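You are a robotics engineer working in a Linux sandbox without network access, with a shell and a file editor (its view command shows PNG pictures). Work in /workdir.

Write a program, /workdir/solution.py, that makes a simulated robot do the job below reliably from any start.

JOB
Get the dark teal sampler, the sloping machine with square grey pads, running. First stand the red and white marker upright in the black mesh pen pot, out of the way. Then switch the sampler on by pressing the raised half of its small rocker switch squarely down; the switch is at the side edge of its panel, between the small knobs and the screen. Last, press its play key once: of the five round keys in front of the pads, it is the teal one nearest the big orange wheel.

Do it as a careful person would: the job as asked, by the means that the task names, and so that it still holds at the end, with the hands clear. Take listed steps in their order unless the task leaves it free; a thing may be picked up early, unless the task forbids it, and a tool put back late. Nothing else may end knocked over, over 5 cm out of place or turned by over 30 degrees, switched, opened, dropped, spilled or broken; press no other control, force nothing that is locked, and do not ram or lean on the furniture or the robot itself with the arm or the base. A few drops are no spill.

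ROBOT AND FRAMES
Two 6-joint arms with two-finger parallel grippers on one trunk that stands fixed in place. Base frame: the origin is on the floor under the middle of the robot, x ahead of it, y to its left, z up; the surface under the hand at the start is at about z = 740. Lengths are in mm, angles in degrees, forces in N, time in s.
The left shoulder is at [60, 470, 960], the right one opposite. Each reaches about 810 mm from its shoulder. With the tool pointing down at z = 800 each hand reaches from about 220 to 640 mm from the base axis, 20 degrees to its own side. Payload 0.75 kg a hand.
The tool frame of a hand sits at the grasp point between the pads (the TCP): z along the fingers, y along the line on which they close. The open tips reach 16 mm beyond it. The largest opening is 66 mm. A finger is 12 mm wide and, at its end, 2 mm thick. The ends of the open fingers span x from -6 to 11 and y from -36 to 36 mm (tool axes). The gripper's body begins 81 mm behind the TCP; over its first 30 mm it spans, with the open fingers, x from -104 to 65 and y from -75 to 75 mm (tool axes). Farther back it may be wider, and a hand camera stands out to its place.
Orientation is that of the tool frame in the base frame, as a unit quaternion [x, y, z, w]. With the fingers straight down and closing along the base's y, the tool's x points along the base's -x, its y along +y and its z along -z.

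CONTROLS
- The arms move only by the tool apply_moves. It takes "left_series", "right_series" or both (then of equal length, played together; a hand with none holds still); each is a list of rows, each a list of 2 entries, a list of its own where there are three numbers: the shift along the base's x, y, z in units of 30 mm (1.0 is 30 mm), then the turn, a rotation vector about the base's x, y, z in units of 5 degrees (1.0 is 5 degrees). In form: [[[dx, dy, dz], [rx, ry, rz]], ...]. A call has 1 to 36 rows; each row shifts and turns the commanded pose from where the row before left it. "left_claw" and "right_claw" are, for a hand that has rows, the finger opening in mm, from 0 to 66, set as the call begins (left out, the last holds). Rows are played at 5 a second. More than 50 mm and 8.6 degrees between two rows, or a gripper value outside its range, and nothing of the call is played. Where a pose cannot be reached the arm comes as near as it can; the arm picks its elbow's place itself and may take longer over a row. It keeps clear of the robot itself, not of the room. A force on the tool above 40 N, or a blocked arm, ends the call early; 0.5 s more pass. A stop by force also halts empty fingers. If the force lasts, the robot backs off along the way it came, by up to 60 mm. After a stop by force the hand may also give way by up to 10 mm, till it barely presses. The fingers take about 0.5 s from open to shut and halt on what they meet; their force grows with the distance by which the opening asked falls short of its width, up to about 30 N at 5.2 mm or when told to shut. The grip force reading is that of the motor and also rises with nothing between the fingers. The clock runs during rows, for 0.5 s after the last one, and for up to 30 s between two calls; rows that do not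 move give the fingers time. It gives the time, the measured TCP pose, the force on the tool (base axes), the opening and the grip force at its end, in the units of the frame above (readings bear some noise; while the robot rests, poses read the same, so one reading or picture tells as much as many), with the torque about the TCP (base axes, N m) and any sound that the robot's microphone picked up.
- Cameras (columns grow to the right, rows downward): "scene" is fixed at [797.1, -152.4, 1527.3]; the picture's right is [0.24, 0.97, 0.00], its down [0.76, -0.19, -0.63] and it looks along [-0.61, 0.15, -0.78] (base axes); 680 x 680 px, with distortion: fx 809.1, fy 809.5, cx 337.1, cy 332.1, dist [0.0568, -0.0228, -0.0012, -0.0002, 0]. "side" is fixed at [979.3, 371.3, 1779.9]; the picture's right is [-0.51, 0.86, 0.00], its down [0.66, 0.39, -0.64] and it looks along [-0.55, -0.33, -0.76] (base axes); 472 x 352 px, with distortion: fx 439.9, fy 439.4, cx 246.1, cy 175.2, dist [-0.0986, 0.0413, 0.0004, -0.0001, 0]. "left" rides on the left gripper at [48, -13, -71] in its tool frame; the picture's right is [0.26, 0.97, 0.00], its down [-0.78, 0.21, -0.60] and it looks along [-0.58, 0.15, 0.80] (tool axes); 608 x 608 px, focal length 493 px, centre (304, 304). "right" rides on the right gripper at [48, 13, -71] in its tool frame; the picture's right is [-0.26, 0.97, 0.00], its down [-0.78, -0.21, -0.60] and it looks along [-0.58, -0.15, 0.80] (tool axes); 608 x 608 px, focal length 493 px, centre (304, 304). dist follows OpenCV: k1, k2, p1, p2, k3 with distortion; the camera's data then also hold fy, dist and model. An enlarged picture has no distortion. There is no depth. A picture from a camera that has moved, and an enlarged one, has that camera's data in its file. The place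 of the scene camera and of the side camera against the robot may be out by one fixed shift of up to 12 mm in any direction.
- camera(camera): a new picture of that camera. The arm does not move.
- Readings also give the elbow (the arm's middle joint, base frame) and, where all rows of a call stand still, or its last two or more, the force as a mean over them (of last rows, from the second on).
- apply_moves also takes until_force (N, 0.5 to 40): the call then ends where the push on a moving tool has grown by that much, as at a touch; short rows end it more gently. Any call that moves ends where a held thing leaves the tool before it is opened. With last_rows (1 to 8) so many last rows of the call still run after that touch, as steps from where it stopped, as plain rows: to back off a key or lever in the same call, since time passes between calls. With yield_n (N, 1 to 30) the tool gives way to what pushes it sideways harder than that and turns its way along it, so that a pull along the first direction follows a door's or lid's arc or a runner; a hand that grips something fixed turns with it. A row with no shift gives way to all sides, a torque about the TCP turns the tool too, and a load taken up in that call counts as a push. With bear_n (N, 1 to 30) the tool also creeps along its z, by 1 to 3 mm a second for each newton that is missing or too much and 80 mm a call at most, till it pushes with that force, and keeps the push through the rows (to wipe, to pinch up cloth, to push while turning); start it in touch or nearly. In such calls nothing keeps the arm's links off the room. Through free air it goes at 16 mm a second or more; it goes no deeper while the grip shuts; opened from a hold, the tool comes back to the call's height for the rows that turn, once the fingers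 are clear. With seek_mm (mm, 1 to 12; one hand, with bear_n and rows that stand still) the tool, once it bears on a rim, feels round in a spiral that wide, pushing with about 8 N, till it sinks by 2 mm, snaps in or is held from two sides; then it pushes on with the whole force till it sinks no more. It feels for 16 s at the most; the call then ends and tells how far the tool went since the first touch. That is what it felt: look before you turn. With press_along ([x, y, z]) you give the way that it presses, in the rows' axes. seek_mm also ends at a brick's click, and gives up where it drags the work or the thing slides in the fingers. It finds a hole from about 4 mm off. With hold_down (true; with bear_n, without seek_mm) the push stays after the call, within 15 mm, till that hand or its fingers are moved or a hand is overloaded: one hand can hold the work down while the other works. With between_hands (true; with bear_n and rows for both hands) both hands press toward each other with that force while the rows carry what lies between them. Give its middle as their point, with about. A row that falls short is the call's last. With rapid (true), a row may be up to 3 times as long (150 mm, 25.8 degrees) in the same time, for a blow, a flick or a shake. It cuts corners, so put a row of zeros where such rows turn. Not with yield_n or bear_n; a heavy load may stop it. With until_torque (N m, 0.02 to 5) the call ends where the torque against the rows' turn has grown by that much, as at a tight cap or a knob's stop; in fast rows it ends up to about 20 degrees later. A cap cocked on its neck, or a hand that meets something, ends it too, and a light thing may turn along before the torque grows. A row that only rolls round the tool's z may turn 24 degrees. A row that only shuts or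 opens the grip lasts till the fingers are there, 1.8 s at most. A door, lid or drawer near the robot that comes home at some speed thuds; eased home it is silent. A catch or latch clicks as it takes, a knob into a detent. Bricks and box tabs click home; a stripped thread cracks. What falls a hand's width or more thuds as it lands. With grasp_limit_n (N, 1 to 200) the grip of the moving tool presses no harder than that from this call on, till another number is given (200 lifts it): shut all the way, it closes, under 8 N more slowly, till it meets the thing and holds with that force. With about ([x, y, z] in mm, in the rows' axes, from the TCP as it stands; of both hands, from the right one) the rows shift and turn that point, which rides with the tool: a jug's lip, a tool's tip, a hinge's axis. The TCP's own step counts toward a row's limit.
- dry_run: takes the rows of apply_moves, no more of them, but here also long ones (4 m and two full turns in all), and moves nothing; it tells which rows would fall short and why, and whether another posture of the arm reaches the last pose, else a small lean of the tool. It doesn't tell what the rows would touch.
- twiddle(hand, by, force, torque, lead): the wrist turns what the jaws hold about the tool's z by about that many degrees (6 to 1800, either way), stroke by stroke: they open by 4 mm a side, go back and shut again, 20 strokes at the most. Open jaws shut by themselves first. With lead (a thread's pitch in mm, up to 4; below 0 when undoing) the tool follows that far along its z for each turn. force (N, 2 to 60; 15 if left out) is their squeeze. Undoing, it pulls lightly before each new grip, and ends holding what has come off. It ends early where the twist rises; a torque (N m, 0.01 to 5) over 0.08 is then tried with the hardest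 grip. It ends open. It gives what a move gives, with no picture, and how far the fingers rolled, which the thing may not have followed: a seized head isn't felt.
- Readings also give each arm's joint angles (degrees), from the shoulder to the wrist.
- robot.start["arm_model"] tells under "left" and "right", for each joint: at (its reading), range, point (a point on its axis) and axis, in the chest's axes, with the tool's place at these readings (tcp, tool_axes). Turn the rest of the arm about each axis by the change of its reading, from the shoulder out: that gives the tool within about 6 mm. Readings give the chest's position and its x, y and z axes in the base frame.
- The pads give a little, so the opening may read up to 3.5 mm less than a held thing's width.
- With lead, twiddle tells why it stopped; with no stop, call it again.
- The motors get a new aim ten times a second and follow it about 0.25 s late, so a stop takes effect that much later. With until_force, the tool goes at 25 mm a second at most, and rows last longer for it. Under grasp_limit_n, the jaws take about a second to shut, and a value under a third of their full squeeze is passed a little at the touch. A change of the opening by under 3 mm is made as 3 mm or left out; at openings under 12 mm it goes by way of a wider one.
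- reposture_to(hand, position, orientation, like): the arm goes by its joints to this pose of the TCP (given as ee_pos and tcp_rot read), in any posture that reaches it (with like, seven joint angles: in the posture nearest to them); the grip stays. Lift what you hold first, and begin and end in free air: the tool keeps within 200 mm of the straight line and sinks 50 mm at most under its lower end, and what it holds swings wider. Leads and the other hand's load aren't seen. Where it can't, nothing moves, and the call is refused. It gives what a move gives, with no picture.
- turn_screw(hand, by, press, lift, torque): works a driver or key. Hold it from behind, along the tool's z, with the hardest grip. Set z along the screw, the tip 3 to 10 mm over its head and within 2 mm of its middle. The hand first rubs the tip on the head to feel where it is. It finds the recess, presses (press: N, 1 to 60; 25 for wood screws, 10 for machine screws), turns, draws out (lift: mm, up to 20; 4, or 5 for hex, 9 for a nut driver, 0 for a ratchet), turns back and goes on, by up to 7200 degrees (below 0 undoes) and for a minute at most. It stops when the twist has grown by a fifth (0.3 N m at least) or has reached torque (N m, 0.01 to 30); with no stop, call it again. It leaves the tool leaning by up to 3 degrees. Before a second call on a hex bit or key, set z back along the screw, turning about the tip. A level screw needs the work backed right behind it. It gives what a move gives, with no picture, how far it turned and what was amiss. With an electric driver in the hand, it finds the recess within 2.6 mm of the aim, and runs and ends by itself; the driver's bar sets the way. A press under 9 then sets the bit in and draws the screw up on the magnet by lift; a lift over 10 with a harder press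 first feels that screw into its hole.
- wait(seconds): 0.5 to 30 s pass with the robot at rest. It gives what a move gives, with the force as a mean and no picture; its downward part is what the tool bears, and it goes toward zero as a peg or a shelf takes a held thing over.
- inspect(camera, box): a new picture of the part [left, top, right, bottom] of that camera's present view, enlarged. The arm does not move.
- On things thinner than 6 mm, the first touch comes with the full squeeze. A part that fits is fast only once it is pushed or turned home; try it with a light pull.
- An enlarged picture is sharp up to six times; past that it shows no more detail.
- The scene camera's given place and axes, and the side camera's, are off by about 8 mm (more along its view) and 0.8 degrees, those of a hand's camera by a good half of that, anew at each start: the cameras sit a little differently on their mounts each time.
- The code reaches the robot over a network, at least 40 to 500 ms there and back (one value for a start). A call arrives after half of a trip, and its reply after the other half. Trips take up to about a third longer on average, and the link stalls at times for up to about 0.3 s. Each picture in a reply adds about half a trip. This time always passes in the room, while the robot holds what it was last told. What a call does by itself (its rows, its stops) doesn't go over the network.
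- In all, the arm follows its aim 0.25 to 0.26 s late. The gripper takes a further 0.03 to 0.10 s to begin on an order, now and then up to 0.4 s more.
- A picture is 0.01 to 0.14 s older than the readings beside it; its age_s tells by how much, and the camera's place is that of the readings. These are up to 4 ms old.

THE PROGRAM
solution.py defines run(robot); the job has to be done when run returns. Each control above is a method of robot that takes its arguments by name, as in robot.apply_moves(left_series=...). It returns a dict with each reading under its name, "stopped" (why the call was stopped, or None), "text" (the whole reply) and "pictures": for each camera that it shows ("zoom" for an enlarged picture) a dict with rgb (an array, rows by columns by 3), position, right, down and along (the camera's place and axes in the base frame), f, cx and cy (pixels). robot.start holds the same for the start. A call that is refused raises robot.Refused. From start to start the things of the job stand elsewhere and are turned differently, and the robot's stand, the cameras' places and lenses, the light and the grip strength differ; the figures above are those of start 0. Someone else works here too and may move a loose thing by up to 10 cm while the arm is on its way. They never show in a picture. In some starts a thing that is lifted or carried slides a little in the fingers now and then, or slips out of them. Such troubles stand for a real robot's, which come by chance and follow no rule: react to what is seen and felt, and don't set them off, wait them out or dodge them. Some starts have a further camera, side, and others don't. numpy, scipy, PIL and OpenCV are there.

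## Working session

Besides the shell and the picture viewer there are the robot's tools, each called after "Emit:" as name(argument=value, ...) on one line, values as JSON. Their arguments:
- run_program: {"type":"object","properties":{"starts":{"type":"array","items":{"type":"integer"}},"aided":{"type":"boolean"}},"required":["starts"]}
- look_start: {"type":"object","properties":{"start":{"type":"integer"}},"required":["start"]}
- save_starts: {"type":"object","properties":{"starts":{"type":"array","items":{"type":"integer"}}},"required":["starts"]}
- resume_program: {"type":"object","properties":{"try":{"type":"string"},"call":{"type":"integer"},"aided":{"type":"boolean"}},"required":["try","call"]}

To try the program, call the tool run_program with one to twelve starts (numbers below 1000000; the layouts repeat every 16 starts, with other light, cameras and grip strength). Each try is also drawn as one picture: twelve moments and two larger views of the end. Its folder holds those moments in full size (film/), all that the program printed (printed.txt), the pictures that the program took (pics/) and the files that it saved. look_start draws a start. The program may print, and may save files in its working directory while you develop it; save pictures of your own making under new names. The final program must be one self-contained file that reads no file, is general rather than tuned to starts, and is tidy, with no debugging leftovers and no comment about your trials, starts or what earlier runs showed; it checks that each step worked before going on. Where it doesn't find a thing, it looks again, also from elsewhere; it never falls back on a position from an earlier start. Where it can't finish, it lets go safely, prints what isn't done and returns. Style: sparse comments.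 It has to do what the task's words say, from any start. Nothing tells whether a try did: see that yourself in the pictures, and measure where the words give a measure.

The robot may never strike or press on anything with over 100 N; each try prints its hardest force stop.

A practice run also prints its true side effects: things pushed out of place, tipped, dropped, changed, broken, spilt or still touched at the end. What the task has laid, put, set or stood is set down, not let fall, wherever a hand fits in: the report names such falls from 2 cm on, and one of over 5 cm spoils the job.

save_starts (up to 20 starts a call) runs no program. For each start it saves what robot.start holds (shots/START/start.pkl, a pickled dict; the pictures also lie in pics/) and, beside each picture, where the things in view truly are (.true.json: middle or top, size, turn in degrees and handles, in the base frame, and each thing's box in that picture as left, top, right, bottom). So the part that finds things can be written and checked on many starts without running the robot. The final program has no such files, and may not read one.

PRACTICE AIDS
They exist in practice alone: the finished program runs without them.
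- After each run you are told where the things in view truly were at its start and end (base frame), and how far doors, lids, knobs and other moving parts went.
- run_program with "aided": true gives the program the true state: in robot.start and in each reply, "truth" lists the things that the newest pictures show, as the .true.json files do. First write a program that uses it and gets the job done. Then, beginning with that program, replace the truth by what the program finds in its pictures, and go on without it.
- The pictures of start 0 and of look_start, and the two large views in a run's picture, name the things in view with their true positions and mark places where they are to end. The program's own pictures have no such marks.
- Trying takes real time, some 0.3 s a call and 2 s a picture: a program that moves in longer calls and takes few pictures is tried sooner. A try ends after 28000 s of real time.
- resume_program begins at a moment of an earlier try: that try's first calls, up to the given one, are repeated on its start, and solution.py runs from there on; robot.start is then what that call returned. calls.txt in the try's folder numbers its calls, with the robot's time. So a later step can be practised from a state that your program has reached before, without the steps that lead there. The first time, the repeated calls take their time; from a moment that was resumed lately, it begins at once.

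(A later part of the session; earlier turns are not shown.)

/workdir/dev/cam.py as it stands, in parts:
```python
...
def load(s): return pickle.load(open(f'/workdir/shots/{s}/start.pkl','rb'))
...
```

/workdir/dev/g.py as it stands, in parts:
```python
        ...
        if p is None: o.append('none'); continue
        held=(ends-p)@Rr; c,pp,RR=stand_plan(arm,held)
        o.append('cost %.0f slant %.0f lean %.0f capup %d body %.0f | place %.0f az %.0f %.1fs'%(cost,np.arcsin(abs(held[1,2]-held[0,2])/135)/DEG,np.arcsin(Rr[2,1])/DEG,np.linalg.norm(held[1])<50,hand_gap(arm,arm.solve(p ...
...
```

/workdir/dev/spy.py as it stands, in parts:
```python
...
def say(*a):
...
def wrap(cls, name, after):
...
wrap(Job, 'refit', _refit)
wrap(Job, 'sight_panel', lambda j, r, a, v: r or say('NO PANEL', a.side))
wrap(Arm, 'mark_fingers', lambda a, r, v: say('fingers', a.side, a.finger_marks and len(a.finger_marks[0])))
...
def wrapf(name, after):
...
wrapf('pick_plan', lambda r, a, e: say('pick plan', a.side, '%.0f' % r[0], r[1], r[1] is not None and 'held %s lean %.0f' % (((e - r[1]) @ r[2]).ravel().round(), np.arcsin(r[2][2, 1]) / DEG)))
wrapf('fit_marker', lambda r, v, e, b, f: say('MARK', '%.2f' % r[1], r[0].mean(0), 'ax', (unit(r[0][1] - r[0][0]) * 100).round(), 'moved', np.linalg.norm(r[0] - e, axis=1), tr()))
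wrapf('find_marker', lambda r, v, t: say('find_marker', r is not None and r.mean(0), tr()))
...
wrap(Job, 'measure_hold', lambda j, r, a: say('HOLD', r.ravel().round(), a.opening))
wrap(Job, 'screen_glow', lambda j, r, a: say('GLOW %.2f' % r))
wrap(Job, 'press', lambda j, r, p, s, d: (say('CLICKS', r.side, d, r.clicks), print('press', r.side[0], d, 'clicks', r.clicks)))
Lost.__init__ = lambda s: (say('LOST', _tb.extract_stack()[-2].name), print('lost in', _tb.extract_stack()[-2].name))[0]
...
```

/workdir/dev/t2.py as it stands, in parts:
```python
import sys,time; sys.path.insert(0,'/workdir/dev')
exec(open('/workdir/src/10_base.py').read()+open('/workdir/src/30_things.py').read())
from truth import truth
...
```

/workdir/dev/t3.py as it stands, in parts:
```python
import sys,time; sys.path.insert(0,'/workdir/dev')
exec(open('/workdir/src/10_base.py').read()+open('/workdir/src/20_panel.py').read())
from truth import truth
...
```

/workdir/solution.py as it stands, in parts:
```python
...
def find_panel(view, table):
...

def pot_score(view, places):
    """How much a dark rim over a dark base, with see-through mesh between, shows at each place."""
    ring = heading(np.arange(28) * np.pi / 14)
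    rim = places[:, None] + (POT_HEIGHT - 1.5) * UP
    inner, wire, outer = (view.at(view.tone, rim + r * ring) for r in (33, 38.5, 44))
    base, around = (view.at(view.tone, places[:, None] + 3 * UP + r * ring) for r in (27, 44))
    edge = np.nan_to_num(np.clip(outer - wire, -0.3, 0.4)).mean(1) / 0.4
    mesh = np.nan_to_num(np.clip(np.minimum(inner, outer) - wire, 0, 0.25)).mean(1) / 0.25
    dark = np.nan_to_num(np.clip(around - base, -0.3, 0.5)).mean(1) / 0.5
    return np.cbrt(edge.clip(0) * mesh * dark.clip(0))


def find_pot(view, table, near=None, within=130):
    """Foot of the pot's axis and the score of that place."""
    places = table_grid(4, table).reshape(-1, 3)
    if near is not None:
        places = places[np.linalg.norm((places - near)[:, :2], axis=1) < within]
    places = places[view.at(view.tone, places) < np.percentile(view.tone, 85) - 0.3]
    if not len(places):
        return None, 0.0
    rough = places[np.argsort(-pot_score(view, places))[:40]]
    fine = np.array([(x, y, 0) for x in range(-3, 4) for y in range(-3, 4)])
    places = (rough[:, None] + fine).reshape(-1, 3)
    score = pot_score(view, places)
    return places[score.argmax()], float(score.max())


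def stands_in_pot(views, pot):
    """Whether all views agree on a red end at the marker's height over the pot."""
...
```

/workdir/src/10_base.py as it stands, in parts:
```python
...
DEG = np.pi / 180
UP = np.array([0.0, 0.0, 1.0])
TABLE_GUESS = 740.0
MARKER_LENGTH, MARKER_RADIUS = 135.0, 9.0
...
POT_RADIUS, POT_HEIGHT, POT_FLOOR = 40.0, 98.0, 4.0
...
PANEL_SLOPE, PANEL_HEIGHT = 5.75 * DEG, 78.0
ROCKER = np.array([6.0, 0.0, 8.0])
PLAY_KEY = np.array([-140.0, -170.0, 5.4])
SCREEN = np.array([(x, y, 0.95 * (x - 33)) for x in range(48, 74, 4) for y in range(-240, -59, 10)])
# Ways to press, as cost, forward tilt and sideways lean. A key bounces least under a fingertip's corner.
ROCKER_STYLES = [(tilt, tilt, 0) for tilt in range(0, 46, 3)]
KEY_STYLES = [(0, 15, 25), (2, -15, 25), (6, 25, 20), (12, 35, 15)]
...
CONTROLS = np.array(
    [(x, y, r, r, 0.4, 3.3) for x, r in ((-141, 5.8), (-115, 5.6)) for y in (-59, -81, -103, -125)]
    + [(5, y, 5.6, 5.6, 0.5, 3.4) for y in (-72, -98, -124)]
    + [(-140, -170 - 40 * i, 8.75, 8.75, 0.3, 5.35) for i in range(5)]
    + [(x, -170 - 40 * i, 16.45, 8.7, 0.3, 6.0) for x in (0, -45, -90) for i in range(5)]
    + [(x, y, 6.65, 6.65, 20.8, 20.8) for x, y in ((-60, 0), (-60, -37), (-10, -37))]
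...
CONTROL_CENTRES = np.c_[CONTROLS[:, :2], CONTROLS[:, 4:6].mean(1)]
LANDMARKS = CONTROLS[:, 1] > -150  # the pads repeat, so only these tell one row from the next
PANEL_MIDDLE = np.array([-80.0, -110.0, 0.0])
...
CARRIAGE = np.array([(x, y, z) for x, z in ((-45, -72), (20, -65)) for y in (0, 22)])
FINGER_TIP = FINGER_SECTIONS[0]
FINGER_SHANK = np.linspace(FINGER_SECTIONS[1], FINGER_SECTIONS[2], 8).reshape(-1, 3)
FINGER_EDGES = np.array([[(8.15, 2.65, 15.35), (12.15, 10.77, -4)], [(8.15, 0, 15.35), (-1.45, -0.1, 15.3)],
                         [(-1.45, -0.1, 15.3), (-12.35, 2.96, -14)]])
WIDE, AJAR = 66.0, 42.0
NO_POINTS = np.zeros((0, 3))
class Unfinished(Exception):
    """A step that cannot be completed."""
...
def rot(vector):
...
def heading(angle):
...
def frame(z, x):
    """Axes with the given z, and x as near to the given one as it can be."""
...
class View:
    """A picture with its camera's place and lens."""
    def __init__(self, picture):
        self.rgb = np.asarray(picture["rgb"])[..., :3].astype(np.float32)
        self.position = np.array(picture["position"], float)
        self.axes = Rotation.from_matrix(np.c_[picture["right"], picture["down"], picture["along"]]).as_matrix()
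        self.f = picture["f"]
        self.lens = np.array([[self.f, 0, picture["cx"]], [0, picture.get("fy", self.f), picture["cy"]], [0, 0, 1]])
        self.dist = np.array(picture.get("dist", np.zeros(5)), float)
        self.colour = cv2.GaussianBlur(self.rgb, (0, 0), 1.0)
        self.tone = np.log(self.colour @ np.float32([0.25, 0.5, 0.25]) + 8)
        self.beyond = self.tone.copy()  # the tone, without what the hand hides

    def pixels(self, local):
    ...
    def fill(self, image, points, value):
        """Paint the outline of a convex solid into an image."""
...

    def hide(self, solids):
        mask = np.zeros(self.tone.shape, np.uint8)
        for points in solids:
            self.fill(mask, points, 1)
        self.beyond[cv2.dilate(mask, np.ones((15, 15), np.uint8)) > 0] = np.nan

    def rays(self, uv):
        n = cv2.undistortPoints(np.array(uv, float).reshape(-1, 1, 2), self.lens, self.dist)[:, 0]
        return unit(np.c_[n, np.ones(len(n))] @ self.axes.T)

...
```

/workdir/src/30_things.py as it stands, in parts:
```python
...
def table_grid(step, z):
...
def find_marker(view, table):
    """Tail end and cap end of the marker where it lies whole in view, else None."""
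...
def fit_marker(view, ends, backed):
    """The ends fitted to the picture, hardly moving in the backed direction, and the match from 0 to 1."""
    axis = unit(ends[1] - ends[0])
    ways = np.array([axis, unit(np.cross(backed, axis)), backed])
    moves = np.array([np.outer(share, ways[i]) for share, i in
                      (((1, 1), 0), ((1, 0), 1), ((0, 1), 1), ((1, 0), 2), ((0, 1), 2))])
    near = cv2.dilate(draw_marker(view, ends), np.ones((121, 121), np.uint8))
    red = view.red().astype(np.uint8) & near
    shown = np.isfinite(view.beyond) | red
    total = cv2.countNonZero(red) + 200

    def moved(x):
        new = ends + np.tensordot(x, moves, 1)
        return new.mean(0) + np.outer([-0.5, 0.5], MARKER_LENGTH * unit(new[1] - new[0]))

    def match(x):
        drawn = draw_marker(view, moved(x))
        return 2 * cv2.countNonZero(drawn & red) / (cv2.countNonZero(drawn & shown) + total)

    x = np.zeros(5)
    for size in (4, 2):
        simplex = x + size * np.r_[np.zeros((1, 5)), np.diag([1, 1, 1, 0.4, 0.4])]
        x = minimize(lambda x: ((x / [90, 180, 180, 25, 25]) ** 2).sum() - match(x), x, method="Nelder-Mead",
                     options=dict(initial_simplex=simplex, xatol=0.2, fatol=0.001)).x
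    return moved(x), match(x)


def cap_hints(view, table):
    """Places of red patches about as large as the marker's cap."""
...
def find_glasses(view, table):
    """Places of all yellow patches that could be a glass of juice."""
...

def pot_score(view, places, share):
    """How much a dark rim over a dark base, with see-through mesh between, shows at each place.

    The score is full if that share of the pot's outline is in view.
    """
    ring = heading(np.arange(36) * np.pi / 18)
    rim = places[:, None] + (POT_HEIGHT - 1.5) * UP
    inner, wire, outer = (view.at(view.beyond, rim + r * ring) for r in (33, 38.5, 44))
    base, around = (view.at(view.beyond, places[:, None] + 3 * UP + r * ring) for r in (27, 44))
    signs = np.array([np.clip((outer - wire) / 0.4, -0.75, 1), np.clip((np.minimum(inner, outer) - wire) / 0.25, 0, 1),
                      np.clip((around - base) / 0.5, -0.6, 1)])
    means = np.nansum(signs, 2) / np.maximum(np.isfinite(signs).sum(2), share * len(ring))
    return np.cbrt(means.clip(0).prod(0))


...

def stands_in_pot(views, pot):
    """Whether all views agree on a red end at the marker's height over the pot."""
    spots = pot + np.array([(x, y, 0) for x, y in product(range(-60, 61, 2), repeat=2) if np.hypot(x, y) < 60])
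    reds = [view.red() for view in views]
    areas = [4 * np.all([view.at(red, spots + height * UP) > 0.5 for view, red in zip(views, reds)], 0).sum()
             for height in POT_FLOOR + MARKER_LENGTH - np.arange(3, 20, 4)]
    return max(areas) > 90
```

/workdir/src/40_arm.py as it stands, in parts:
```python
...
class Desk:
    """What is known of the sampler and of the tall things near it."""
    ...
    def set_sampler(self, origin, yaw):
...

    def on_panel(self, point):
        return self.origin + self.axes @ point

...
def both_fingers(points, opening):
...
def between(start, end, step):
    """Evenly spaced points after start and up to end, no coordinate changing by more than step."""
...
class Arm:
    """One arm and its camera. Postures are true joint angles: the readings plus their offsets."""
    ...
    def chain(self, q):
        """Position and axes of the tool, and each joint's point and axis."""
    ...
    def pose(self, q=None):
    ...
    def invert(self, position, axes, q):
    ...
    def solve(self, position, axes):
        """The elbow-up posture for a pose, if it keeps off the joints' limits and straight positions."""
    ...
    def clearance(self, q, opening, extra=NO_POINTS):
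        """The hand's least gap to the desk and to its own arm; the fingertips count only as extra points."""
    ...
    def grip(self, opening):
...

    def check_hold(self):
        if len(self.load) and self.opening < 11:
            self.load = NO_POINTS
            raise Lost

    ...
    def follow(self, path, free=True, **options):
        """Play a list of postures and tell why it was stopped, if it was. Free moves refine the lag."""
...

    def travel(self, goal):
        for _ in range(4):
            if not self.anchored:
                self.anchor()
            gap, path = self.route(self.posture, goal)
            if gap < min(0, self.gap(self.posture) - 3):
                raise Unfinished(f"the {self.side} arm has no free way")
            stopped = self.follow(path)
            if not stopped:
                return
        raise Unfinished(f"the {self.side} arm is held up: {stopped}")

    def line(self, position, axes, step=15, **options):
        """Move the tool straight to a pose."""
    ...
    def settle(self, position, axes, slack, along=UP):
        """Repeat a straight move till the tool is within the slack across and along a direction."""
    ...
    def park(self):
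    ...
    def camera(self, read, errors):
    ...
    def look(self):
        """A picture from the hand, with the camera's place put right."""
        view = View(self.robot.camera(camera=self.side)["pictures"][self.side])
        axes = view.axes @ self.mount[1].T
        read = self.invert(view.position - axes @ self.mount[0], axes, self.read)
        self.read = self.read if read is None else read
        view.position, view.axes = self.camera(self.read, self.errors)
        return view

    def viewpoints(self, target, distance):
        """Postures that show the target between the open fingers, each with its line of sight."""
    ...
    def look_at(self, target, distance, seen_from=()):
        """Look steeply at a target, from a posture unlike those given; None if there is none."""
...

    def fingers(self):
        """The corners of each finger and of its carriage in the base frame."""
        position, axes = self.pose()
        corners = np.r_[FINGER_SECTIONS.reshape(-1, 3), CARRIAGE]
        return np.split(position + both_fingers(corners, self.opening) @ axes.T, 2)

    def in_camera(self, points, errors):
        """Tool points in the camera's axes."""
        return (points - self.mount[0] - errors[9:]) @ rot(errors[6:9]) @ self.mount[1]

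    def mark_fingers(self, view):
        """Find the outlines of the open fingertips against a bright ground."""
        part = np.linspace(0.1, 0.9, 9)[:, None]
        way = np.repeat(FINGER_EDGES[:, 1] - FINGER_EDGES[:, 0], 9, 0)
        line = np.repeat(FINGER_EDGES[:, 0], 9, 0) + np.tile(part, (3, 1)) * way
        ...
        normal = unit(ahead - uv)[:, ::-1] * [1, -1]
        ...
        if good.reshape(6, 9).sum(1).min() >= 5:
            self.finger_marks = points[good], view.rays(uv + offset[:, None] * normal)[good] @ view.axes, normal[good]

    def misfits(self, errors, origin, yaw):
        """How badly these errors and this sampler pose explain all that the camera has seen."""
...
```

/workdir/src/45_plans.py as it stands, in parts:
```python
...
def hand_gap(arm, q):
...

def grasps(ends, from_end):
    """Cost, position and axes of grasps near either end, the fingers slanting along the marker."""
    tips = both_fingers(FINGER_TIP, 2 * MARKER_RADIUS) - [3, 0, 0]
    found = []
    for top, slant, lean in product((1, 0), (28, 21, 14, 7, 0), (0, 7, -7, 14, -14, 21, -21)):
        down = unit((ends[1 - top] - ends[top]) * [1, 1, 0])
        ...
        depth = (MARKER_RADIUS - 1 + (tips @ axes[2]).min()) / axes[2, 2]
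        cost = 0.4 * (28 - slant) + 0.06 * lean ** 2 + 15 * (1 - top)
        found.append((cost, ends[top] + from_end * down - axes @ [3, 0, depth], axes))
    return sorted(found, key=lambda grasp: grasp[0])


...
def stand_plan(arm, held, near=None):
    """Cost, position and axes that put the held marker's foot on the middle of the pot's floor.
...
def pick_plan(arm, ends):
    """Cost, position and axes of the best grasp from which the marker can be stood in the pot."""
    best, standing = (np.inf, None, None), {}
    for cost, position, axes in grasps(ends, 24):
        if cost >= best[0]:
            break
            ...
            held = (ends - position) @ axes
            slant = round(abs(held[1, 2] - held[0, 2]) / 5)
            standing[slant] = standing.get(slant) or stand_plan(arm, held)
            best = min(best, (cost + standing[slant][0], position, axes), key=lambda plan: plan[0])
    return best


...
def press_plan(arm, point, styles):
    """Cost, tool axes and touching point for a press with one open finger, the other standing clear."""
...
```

View /workdir/view/a.png

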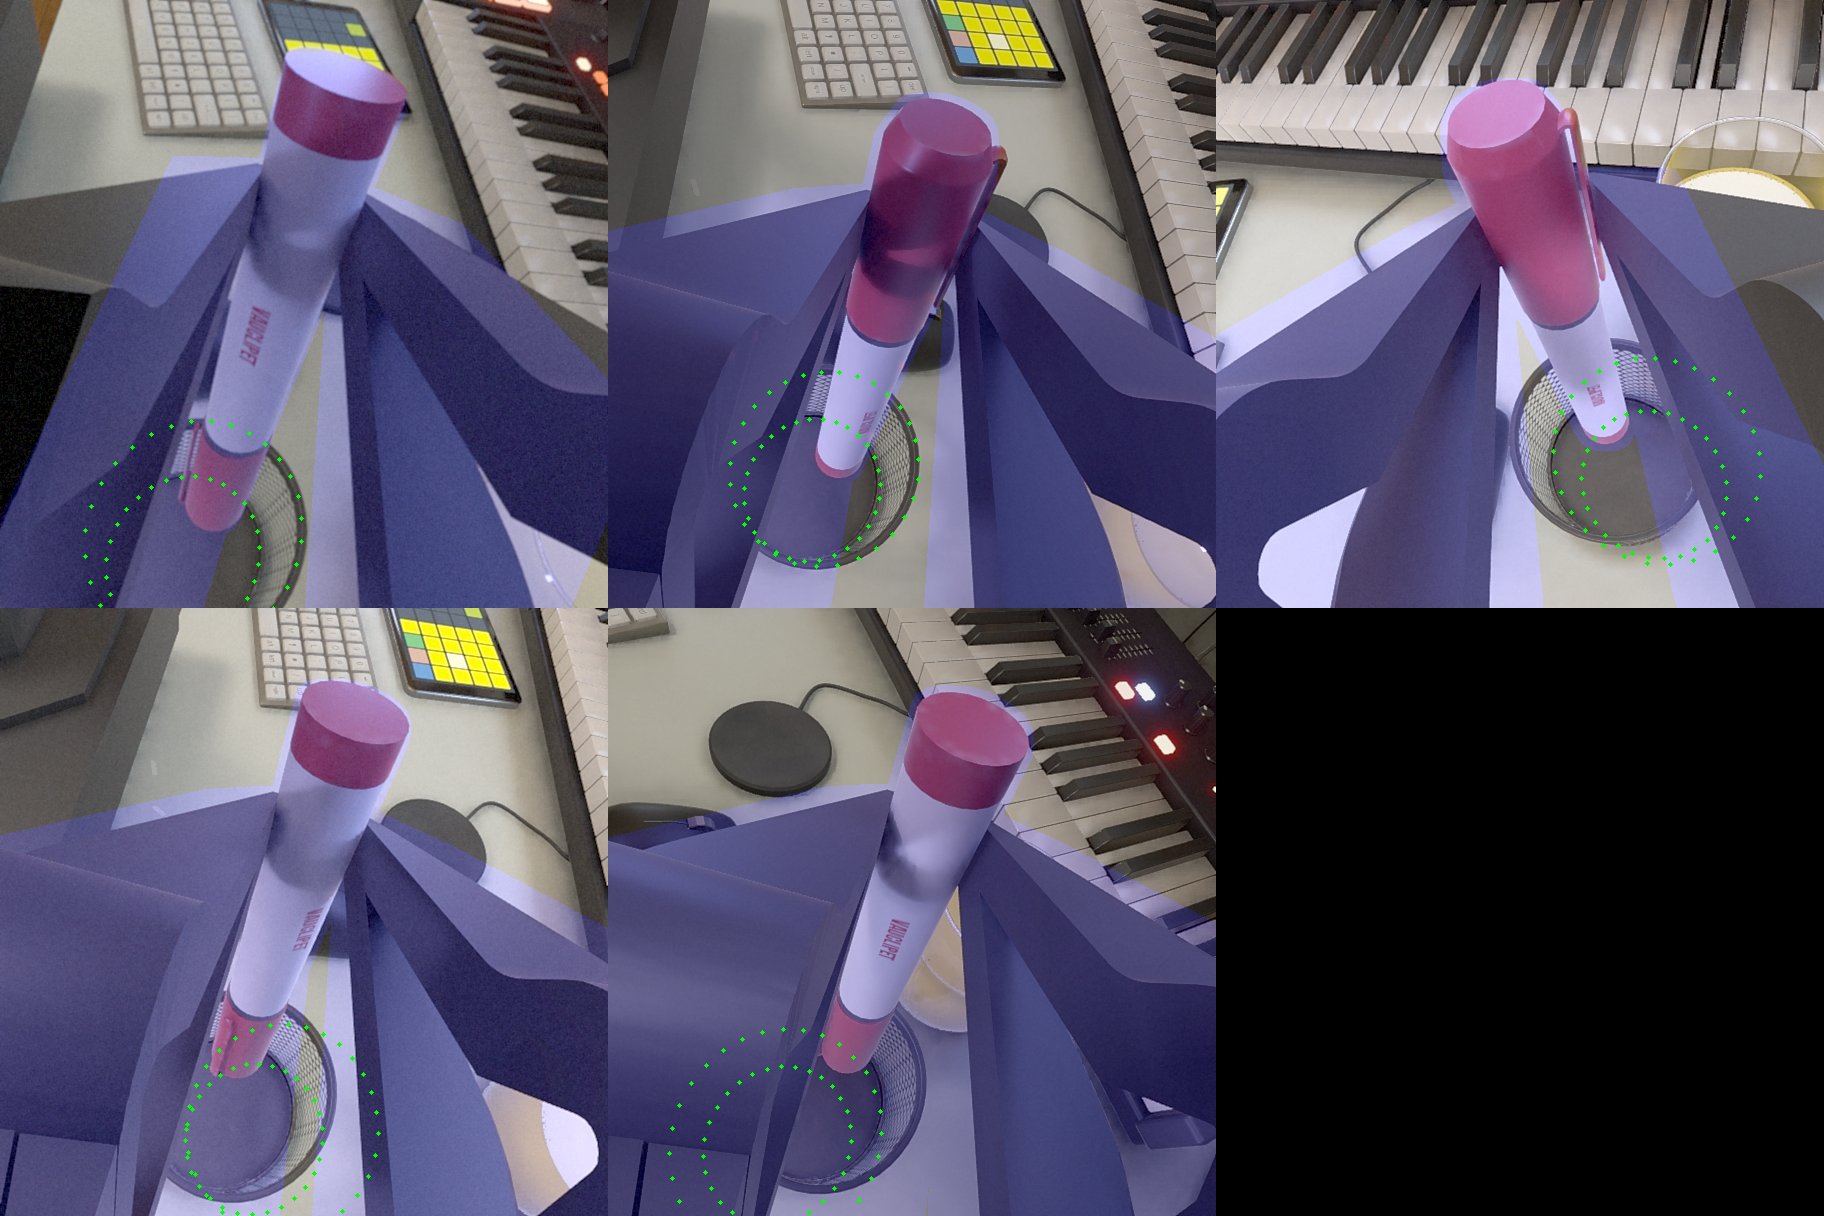

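```bash
cd /workdir && python3 - <<'E'
p='src/10_base.py'; s=open(p).read()
s=s.replace('''        self.beyond = self.tone.copy()  # the tone, without what the hand hides
''','''        self.hidden = np.zeros(self.tone.shape, np.uint8)
''')
a=s.index('    def hide(self'); b=s.index('    def rays(self')
s=s[:a]+'''    def hide(self, solids):
        for points in solids:
            self.fill(self.hidden, points, 1)
        self.hidden = cv2.dilate(self.hidden, np.ones((15, 15), np.uint8))

'''+s[b:]
s=s.replace("FINGER_EDGES =","FINGER_HULL = np.r_[FINGER_TIP, FINGER_SHANK, CARRIAGE]\nFINGER_EDGES =")
open(p,'w').write(s)

p='src/30_things.py'; s=open(p).read()
s=s.replace("shown = np.isfinite(view.beyond) | red","shown = (1 - view.hidden) | red")
a=s.index('def pot_score'); b=s.index('def stands_in_pot')
s=s[:a]+'''def pot_score(view, places):
    """How much a dark rim over a dark base, with see-through mesh between, shows at each place."""
    ring = heading(np.arange(28) * np.pi / 14)
    rim = places[:, None] + (POT_HEIGHT - 1.5) * UP
    inner, wire, outer = (view.at(view.tone, rim + r * ring) for r in (33, 38.5, 44))
    base, around = (view.at(view.tone, places[:, None] + 3 * UP + r * ring) for r in (27, 44))
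    edge = np.nan_to_num(np.clip(outer - wire, -0.3, 0.4)).mean(1) / 0.4
    mesh = np.nan_to_num(np.clip(np.minimum(inner, outer) - wire, 0, 0.25)).mean(1) / 0.25
    dark = np.nan_to_num(np.clip(around - base, -0.3, 0.5)).mean(1) / 0.5
    return np.cbrt(edge.clip(0) * mesh * dark.clip(0))


def find_pot(view, table, near=None):
    """Foot of the pot's axis and the score of that place."""
    places = table_grid(4, table).reshape(-1, 3)
    if near is not None:
        places = places[np.linalg.norm((places - near)[:, :2], axis=1) < 130]
    places = places[view.at(view.tone, places) < np.percentile(view.tone, 85) - 0.3]
    if not len(places):
        return None, 0.0
    rough = places[np.argsort(-pot_score(view, places))[:40]]
    fine = np.array([(x, y, 0) for x, y in product(range(-3, 4), repeat=2)])
    places = (rough[:, None] + fine).reshape(-1, 3)
    score = pot_score(view, places)
    return places[score.argmax()], float(score.max())


'''+s[b:]
s+='''

def screen_glow(view, desk):
    """How much brighter the sampler's screen is than its grey pads; 0 where either is out of sight."""
    shown = np.where(view.hidden, np.float32(np.nan), view.tone)
    screen, pads = (view.at(shown, desk.on_panel(points)) for points in (SCREEN, PADS))
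    if min(np.isfinite(screen).mean(), np.isfinite(pads).mean()) < 0.3:
        return 0.0
    return np.nanmedian(screen) - np.nanmedian(pads)
'''
open(p,'w').write(s)

p='src/10_base.py'; s=open(p).read()
s=s.replace("LANDMARKS =","PADS = CONTROL_CENTRES[CONTROLS[:, 2] > CONTROLS[:, 3]]\nLANDMARKS =")
open(p,'w').write(s)

p='src/40_arm.py'; s=open(p).read()
s=s.replace('''    def on_panel(self, point):
        return self.origin + self.axes @ point''','''    def on_panel(self, points):
        return self.origin + points @ self.axes.T''')
s=s.replace('''        view.position, view.axes = self.camera(self.read, self.errors)
        return view''','''        view.position, view.axes = self.camera(self.read, self.errors)
        position, axes = self.pose()
        view.hide(np.split(position + both_fingers(FINGER_HULL, self.opening) @ axes.T, 2))
        return view''')
a=s.index('    def fingers(self)'); b=s.index('    def in_camera')
s=s[:a]+s[b:]
s=s.replace('''    def travel(self, goal):
        for _ in range(4):''','''    def travel(self, goal):
        if goal is None:
            raise Unfinished(f"the {self.side} arm cannot reach so far")
        for _ in range(4):''')
open(p,'w').write(s)

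p='src/45_plans.py'; s=open(p).read()
s=s.replace('''def grasps(ends, from_end):
    """Cost, position and axes of grasps near either end, the fingers slanting along the marker."""''','''def grasps(ends):
    """Cost, position and axes of grasps, best near the cap's end with the fingers slanting along the marker."""''')
s=s.replace('''    for top, slant, lean in product((1, 0), (28, 21, 14, 7, 0), (0, 7, -7, 14, -14, 21, -21)):''','''    for top, from_end, slant, lean in product((1, 0), (24, 60), (28, 21, 14, 7, 0), (0, 7, -7, 14, -14, 21, -21)):''')
s=s.replace("+ 15 * (1 - top)\n","+ 15 * (1 - top) + 4 * (from_end - 24)\n")
s=s.replace('''    """Cost, position and axes of the best grasp from which the marker can be stood in the pot."""
    best, standing = (np.inf, None, None), {}
    for cost, position, axes in grasps(ends, 24):''','''    """Cost, position and axes of the best grasp; one that calls for a second grasp is the last resort."""
    best, standing = (np.inf, None, None), {}
    for cost, position, axes in grasps(ends):''')
s=s.replace('''            slant = round(abs(held[1, 2] - held[0, 2]) / 5)
            standing[slant] = standing.get(slant) or stand_plan(arm, held)
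            best = min(best, (cost + standing[slant][0], position, axes), key=lambda plan: plan[0])
    return best
''','''            hold = round(abs(held[1, 2] - held[0, 2]) / 5), round(np.abs(held[:, 0]).max() / 30)
            if hold not in standing:
                standing[hold] = min(stand_plan(arm, held)[0], 250)
            best = min(best, (cost + standing[hold], position, axes), key=lambda plan: plan[0])
    return best


def lay_plan(arm, held, near):
    """Cost, position and axes that lay the held marker on the most open spot near a place."""
    best = np.inf, None, None
    for x, y, ahead in product((0, -45, 45), (0, -60, 60), heading(np.arange(0, 360, 45) * DEG)):
        axes = frame(ahead, -UP) @ frame(held[1] - held[0], UP).T
        position = [near[0] + x, near[1] + y, arm.desk.table + MARKER_RADIUS + 2] - axes @ held.mean(0)
        postures = [arm.solve(position + height * UP, axes) for height in (0, 70)]
        if all(q is not None and arm.clearance(q, AJAR, arm.load) > 6 for q in postures):
            cost = 0.05 * np.hypot(x, y) + 5 * np.abs(postures[1] - arm.posture).max() - hand_gap(arm, postures[0])
            best = min(best, (cost, position, axes), key=lambda plan: plan[0])
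    return best
''')
open(p,'w').write(s)
E
cat > src/50_job.py <<'E'


# ---------------------------------------------------------------- the job

class Job:
    def __init__(self, robot):
        self.robot, self.desk = robot, Desk()
        self.arms = [Arm(robot, side, self.desk) for side in ("left", "right")]
        self.fixed = [name for name in robot.start["pictures"] if name not in ("left", "right")]
        self.first_views = [View(robot.start["pictures"][name]) for name in self.fixed + ["right", "left"]]
        self.marker, self.pot_marks = None, {}

    def fixed_view(self, name):
        return View(self.robot.camera(camera=name)["pictures"][name])

    def overview(self):
        """The fixed cameras' views with both arms out of the way."""
        for arm in self.arms:
            arm.park()
        return [self.fixed_view(name) for name in self.fixed]

    def lookouts(self):
        """Ever more views of the desk: from the fixed cameras, then from each hand high above it."""
        yield from self.overview()
        for arm in self.arms:
            for x, y in ((340, 230), (340, 0), (480, -60), (480, 200), (340, -200), (380, 440)):
                self.make_way(arm)
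                view = arm.look_at(np.array([x, y * np.sign(arm.shoulder[1]), self.desk.table]), 400)
                if view:
                    yield view

    def make_way(self, arm):
        for other in self.arms:
            if other is not arm:
                other.park()

    def find_sampler(self):
        for view in chain(self.first_views, self.lookouts()):
            found = find_panel(view, TABLE_GUESS)
            if found:
                axes, sight = view.axes @ found[0], view.axes @ found[1]
                origin = view.position + sight * (TABLE_GUESS + PANEL_HEIGHT - view.position[2]) / sight[2]
                self.desk.set_sampler(origin, np.arctan2(axes[1, 0], axes[0, 0]))
                return
        raise Unfinished("the sampler was not found")

    def refit(self):
        """Fit the errors of both arms and the sampler's pose to all sightings."""
        arms = [arm for arm in self.arms if arm.sightings]

        def misfits(x):
            parts = [arm.misfits(errors, x[:3], x[3]) for arm, errors in zip(arms, x[4:].reshape(-1, 12))]
            return np.r_[np.concatenate(parts), (x[2] - PANEL_HEIGHT - TABLE_GUESS) / 10]

        guess = np.concatenate([self.desk.origin, [self.desk.yaw]] + [arm.errors for arm in arms])
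        scale = np.concatenate([[10, 10, 10, DEG]] + [arm.ERROR_SPREAD for arm in arms])
        x = least_squares(misfits, guess, x_scale=scale, loss="soft_l1", f_scale=2, max_nfev=40).x
        self.desk.set_sampler(x[:3], x[3])
        for arm, errors in zip(arms, x[4:].reshape(-1, 12)):
            arm.errors = errors

    def sight_panel(self, arm, view):
        """Add a hand's view of the panel to the calibration, if it shows the panel where it can be."""
        found = view and find_panel(view, self.desk.table)
        if found:
            turn, shift, middle = found
            if np.linalg.norm(view.position + view.axes @ (turn @ middle + shift) - self.desk.on_panel(middle)) < 110:
                arm.sightings.append((arm.read, *found))
                self.refit()

    def calibrate(self, arm):
        tried = []
        while len(arm.sightings) < 4:
            if len(tried) > 9:
                raise Unfinished(f"the {arm.side} camera does not get the sampler's panel in view")
            self.sight_panel(arm, arm.look_at(self.desk.on_panel(PANEL_MIDDLE), 290, tried))
            tried.append(arm.posture)
        for x, y in product((330, 390), (0, -120, -240, 120)):
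            view = arm.look_at(np.array([x, y, self.desk.table]), 220)
            if view and arm.mark_fingers(view):
                self.refit()
                return
        raise Unfinished(f"the {arm.side} camera does not make out its fingertips")

    def choose(self, cost, what):
        """The arm that does something at the least cost, made ready for it."""
        def total(arm):
            if arm.finger_marks:
                return cost(arm)
            return cost(arm) + 10 if arm.viewpoints(self.desk.on_panel(PANEL_MIDDLE), 290) else np.inf

        while True:
            least, arm = min(((total(arm), arm) for arm in self.arms), key=lambda pair: pair[0])
            if least == np.inf:
                raise Unfinished(f"neither hand can get at {what}")
            self.make_way(arm)
            if arm.finger_marks:
                return arm
            self.calibrate(arm)

    def nearest(self, *places):
        return self.choose(lambda arm: sum(np.linalg.norm(place - arm.shoulder) for place in places) / 10, "the sampler")

    def seek(self, find, hints, *others):
        """Go to one hinted place after another till a hand's camera finds the thing there."""
        for hint in hints:
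            arm, tried = self.nearest(hint, *others), []
            for distance in (270, 370):
                view = arm.look_at(hint, distance, tried)
                found = find(view, hint) if view else None
                if found is not None:
                    return found
                tried.append(arm.posture)
        return None

    def pot_hints(self, views):
        for view in views:
            place, score = find_pot(view, self.desk.table)
            if score > 0.4:
                yield place

    def marker_hints(self, views):
        for view in views:
            ends = find_marker(view, self.desk.table)
            yield from cap_hints(view, self.desk.table) if ends is None else [ends.mean(0)]

    def mark_pot(self, views):
        """Keep where each fixed camera shows the pot, to tell later whether it has been moved."""
        found = {name: find_pot(view, TABLE_GUESS, self.desk.pot) for name, view in zip(self.fixed, views)}
        self.pot_marks = {name: place for name, (place, score) in found.items() if score > 0.45}

    def pot_shift(self):
        for name, mark in self.pot_marks.items():
            place, score = find_pot(self.fixed_view(name), TABLE_GUESS, mark)
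            if score > 0.4:
                return place - mark
        return np.zeros(3)

    def survey(self):
        """Rough places of the sampler, the glass, the pot and the marker."""
        self.find_sampler()
        views = self.overview()
        self.desk.glasses = [glass for view in views for glass in find_glasses(view, self.desk.table)]
        self.desk.pot = next(self.pot_hints(chain(views, self.first_views, self.lookouts())), None)
        self.marker = next(self.marker_hints(chain(views, self.first_views, self.lookouts())), None)
        if self.desk.pot is None or self.marker is None:
            raise Unfinished("the pot or the marker was not found")
        self.mark_pot(views)

    def locate_pot(self):
        def find(view, hint):
            place, score = find_pot(view, self.desk.table, hint)
            return place if score > 0.5 else None

        hints = (place + POT_HEIGHT / 2 * UP for place in chain([self.desk.pot], self.pot_hints(self.lookouts())))
        pot = self.seek(find, hints, self.marker)
        if pot is None:
            raise Unfinished("the pot was not found")
        self.desk.pot = pot

    def locate_marker(self):
        return self.seek(lambda view, hint: find_marker(view, self.desk.table),
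                         chain([self.marker], self.marker_hints(self.lookouts())), self.desk.pot)

    def pick(self, arm, ends):
        """Take the marker, following what the camera sees on the way down."""
        _, position, axes = pick_plan(arm, ends)
        arm.claw = AJAR
        arm.travel(arm.solve(position - 60 * axes[:, 2], axes))

        def follow_marker(slack):
            nonlocal ends, position
            seen, match = fit_marker(arm.look(), ends, UP)
            if match < 0.7 or np.linalg.norm(seen - ends, axis=1).max() > slack:
                raise Lost
            held_end = np.linalg.norm(ends - position, axis=1).argmin()
            position, ends = position + (seen - ends)[held_end] * [1, 1, 0], seen

        try:
            follow_marker(12)
            arm.settle(position - 22 * axes[:, 2], axes, (2.5, 4), axes[:, 2])
            follow_marker(12)
            arm.line(position, axes, 8, free=False)
            follow_marker(7)
            arm.grip(0)
            if not 12 < arm.opening < 24:
                raise Lost
        except Lost:
            arm.grip(AJAR)
            arm.line(position - 60 * axes[:, 2], axes, free=False)
            raise
        at, turned = arm.pose()
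        arm.load = np.linspace(*(ends - at) @ turned, 8)
        arm.line(at + 100 * UP, turned, free=False)

    def measure_hold(self, arm):
        """The ends of the held marker in the tool frame, as the camera shows them now."""
        view, held = arm.look(), arm.load[[0, -1]]
        position, axes = arm.pose()
        pads, best = np.array([3, 0, 8]), 0.5
        for swing in (0, 20, 45, 70, -20):
            guess = position + (pads + (held - pads) @ rot([0, -swing * DEG, 0])) @ axes.T
            ends, match = fit_marker(view, guess, axes[:, 1])
            if match > best:
                arm.load, best = np.linspace(*(ends - position) @ axes, 8), match
            if best > 0.85:
                break
        return arm.load[[0, -1]]

    def hover(self, arm):
        """Bring the held marker upright over the pot; gives the tool's axes there, or None if it cannot."""
        near, held = None, self.measure_hold(arm)
        for _ in range(5):
            _, position, axes = stand_plan(arm, held, near)
            if position is None:
                return None
            near = arm.solve(position + 125 * UP, axes)
            arm.travel(near)
            moved = np.linalg.norm(self.pot_shift()) > 12
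            if moved:
                arm.park()
                self.desk.pot = self.desk.pot + self.pot_shift()
                self.mark_pot(self.overview())
            before, held = held, self.measure_hold(arm)
            if not moved and np.linalg.norm(held - before, axis=1).max() < 9:
                return axes
        return None

    def stand(self, arm, axes):
        """Lower the held marker onto the pot's floor and let go."""
        for height in (105, 25):
            foot = max(arm.load, key=np.linalg.norm)
            position = self.desk.pot + POT_FLOOR * UP - axes @ foot
            arm.settle(position + height * UP, axes, (5, 6))
        foot = max(self.measure_hold(arm), key=np.linalg.norm)
        position[2] = self.desk.table + POT_FLOOR + 1 - axes[2] @ foot
        arm.line(position, axes, 6, free=False)
        arm.release()
        arm.line(position + 20 * UP - 60 * axes[:, 2], axes, free=False)

    def lay_down(self, arm):
        _, position, axes = lay_plan(arm, self.measure_hold(arm), self.marker)
        if position is None:
            raise Unfinished("there is no room to lay the marker down")
        self.marker = position + axes @ arm.load.mean(0)
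        arm.travel(arm.solve(position + 70 * UP, axes))
        arm.settle(position + 20 * UP, axes, (5, 4))
        arm.line(position, axes, 6, free=False)
        arm.release()
        arm.line(position + 70 * UP, axes, free=False)

    def marker_stands(self):
        arm, views, tried = self.nearest(self.desk.pot, self.marker), [], []
        for _ in range(3):
            view = arm.look_at(self.desk.pot + POT_HEIGHT * UP, 250, tried)
            if view is None:
                break
            pot, score = find_pot(view, self.desk.table, self.desk.pot)
            if score > 0.45:
                self.desk.pot = pot
            if any(stands_in_pot([view, other], self.desk.pot) for other in views):
                return True
            views.append(view)
            tried.append(arm.posture)
        return False

    def stow_marker(self):
        self.locate_pot()
        for _ in range(8):
            ends = self.locate_marker()
            if ends is None:
                if self.marker_stands():
                    return
                raise Unfinished("the marker was not found")
            self.marker = ends.mean(0)
            arm = self.choose(lambda arm: pick_plan(arm, ends)[0], "the marker")
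            try:
                self.pick(arm, ends)
            except Lost:
                continue
            try:
                axes = self.hover(arm)
                if axes is None:
                    self.lay_down(arm)
                    continue
                self.stand(arm, axes)
            except Lost:
                self.marker = arm.pose()[0] * [1, 1, 0] + self.desk.table * UP
            if self.marker_stands():
                return
        raise Unfinished("the marker would not stay in the hand")

    def press(self, what, point, styles, depth):
        """One push along the panel's normal, to that depth under the point; tells the arm that did it."""
        arm = self.choose(lambda arm: 3 * press_plan(arm, point, styles)[0], what)
        _, axes, tip = press_plan(arm, point, styles)
        normal, touch = self.desk.axes[:, 2], self.desk.on_panel(point) - axes @ tip
        arm.claw = WIDE
        arm.travel(arm.solve(touch + 50 * normal, axes))
        arm.clicks = 0
        if all(arm.settle(touch + height * normal, axes, slack, normal) for height, slack in ((20, (2.5, 5)), (7, (1.6, 2.5)))):
            at, turned = arm.pose()
            above = (at - touch) @ normal
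            for heights in (between(above, -depth, 2.5), (-2, 2, 6, 10, 14)):
                arm.follow([arm.invert(at + (h - above) * normal, turned, arm.posture) for h in heights], free=False)
        arm.line(touch + 50 * normal, axes, free=False)
        return arm

    def screen_lit(self, arm):
        tried = []
        for _ in range(2):
            view = arm.look_at(self.desk.on_panel(SCREEN_SIGHT), 330, tried)
            if view and screen_glow(view, self.desk) > 0.3:
                return True
            tried.append(arm.posture)
        return False

    def switch_on(self):
        for depth in (7, 9, 11, 11):
            if self.screen_lit(self.press("the switch", ROCKER, ROCKER_STYLES, depth)):
                return
        raise Unfinished("the screen stays dark")

    def play(self):
        for depth in (5.5, 7.5, 10, 10):
            if self.press("the play key", PLAY_KEY, KEY_STYLES, depth).clicks:
                return
        raise Unfinished("the key does not click")

    def withdraw(self):
        for arm in self.arms:
            try:
                if len(arm.load):
                    self.lay_down(arm)
                arm.park()
            except (Unfinished, Lost, self.robot.Refused) as trouble:
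                print(f"The {arm.side} hand is not withdrawn:", trouble)


def run(robot):
    job = Job(robot)
    steps = [("the marker is not in the pot", job.stow_marker), ("the sampler is not switched on", job.switch_on),
             ("the play key is not pressed", job.play)]
    try:
        job.survey()
        while steps:
            steps[0][1]()
            steps.pop(0)
        print("Done: the marker stands in the pot, the sampler is on and its play key was pressed.")
    except (Unfinished, robot.Refused) as trouble:
        print(f"Stopped, as {trouble}:", ", ".join(text for text, _ in steps))
    job.withdraw()
E
python3 - <<'E'
p='/workdir/src/10_base.py'; s=open(p).read()
s=s.replace("# Ways to press,","SCREEN_SIGHT = np.array([0.0, -150.0, 15.0])\n# Ways to press,")
open(p,'w').write(s)
p='/workdir/src/40_arm.py'; s=open(p).read()
s=s.replace('''    def check_hold(self):''','''    def release(self):
        self.load = NO_POINTS
        self.grip(AJAR)

    def check_hold(self):''')
s=s.replace('''        """Find the outlines of the open fingertips against a bright ground."""''','''        """Keep the outlines of the open fingertips, if they show against a bright ground."""''')
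s=s.replace('''@ view.axes, normal[good]
''','''@ view.axes, normal[good]
        return self.finger_marks is not None
''')
open(p,'w').write(s)
p='/workdir/dev/spy.py'; s=open(p).read()
s=s.replace("wrap(Job, 'sight_panel', lambda j, r, a, v: r or say('NO PANEL', a.side))","wrap(Job, 'sight_panel', lambda j, r, a, v: say('sightings', a.side, len(a.sightings)))")
s=s.replace("lambda r, v, e, b, f: say('MARK'","lambda r, v, e, b: say('MARK'")
s=s.replace("wrap(Job, 'screen_glow', lambda j, r, a: say('GLOW %.2f' % r))","wrapf('screen_glow', lambda r, *a: say('GLOW %.2f' % r))\nwrap(Job, 'pot_shift', lambda j, r: say('POTSHIFT', r, list(j.pot_marks)))\nwrap(Job, 'lay_down', lambda j, r, a: (say('LAID'), print('laid down')))")
s=s.replace("lambda j, r, p, s, d: (say('CLICKS'","lambda j, r, w, p, s, d: (say('CLICKS'")
open(p,'w').write(s)
E
./build.sh dev/spy.py && python3 -c "import ast;ast.parse(open('solution.py').read())" && python3 dev/g.py | head -40
```

```text
1324 solution.py
0 cost 24 slant 14 lean 14 capup 1 body 21 | place 4 az 80 0.5s   ||  cost 28 slant 21 lean 14 capup 1 body 21 | place 12 az 100 0.4s
       left 25.9 [ 0.37 -0.17 -0.91] [  8.1  -33.37  15.4 ] 0.2s 16
       right 35.1 [ 0.47  0.16 -0.87] [  8.1  -34.07  15.4 ] 0.4s 53
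       left inf False None 0.0s 16
       right 0.8 [ 0.02  0.39 -0.92] [  7.8 -35.2  15.4] 0.0s 53
1 cost 8 slant 14 lean 0 capup 1 body 50 | place 3 az 90 0.7s   ||  cost 40 slant 28 lean 0 capup 0 body 38 | place 20 az 90 0.3s
       left 39.2 [ 0.34 -0.37 -0.87] [  8.1 -33.   15.4] 0.3s 14
       right inf False None 0.5s 42
       left inf False None 0.0s 14
       right 0.8 [ 0.04  0.39 -0.92] [  7.8 -35.2  15.4] 0.0s 42Traceback (most recent call last):
  File "/workdir/dev/g.py", line 22, in <module>
    o.append('cost %.0f slant %.0f lean %.0f capup %d body %.0f | place %.0f az %.0f %.1fs'%(cost,np.arcsin(abs(held[1,2]-held[0,2])/135)/DEG,np.arcsin(Rr[2,1])/DEG,np.linalg.norm(held[1])<50,hand_gap(arm,arm.solve(p,Rr)),c,np.arctan2(RR[1,2],RR[0,2])/DEG,time.time()-t))
                                                                                                                                                                                                                                           ~~^^^^^
TypeError: 'NoneType' object is not subscriptable
```

```bash
cd /workdir && sed -i "s/        held=(ends-p)@Rr; c,pp,RR=stand_plan(arm,held)/        held=(ends-p)@Rr; c,pp,RR=stand_plan(arm,held)\n        if pp is None: o.append('regrasp %.0f %.1fs'%(cost,time.time()-t)); continue/" dev/g.py && cp dev/g.py /tmp/g.py && python3 dev/g.py | grep -v "^  "
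```

```text
0 cost 24 slant 14 lean 14 capup 1 body 21 | place 4 az 80 0.5s   ||  cost 28 slant 21 lean 14 capup 1 body 21 | place 12 az 100 0.3s
1 cost 8 slant 14 lean 0 capup 1 body 50 | place 3 az 90 0.7s   ||  cost 40 slant 28 lean 0 capup 0 body 38 | place 20 az 90 0.3s
2 cost 49 slant 7 lean 7 capup 1 body 8 | place 10 az 90 0.6s   ||  regrasp 288 0.3s
3 cost 41 slant 14 lean 14 capup 1 body 12 | place 4 az 80 0.9s   ||  cost 50 slant 21 lean 14 capup 1 body 12 | place 12 az 100 0.3s
4 cost 8 slant 28 lean 0 capup 1 body 44 | place 8 az -10 0.3s   ||  cost 10 slant 21 lean 0 capup 1 body 55 | place 7 az -20 0.4s
5 cost 14 slant 14 lean -7 capup 1 body 42 | place 5 az 70 0.6s   ||  regrasp 250 0.3s
6 cost 23 slant 14 lean -7 capup 1 body 16 | place 2 az 90 1.0s   ||  cost 33 slant 28 lean -0 capup 0 body 21 | place 13 az 100 0.4s
7 cost 9 slant 14 lean -0 capup 1 body 41 | place 2 az 110 0.9s   ||  regrasp 285 0.3s
8 cost 51 slant 7 lean -7 capup 1 body 7 | place 10 az 80 0.6s   ||  cost 74 slant 14 lean 14 capup 0 body 12 | place 22 az 90 0.4s
9 cost 42 slant 14 lean 14 capup 1 body 12 | place 4 az 80 0.9s   ||  cost 76 slant 28 lean 21 capup 1 body 9 | place 23 az 80 0.2s
10 cost 11 slant 14 lean 0 capup 1 body 31 | place 5 az -150 0.7s   ||  cost 51 slant 7 lean -21 capup 1 body 49 | place 16 az 110 0.3s
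11 cost 15 slant 14 lean 7 capup 1 body 22 | place 6 az 60 0.9s   ||  regrasp 259 0.3s
12 cost 18 slant 28 lean 0 capup 0 body 27 | place 3 az 90 0.5s   ||  regrasp 267 0.3s
13 cost 26 slant 14 lean 0 capup 0 body 37 | place 6 az 60 0.7s   ||  cost 31 slant 14 lean 0 capup 0 body 37 | place 11 az 30 0.4s
14 cost 31 slant 14 lean -14 capup 1 body 17 | place 4 az 70 0.9s   ||  cost 64 slant 14 lean 14 capup 0 body 12 | place 10 az 100 0.4s
15 cost 19 slant 28 lean 0 capup 0 body 44 | place 4 az 70 0.9s   ||  cost 28 slant 21 lean 0 capup 0 body 44 | place 9 az 100 0.5s
```

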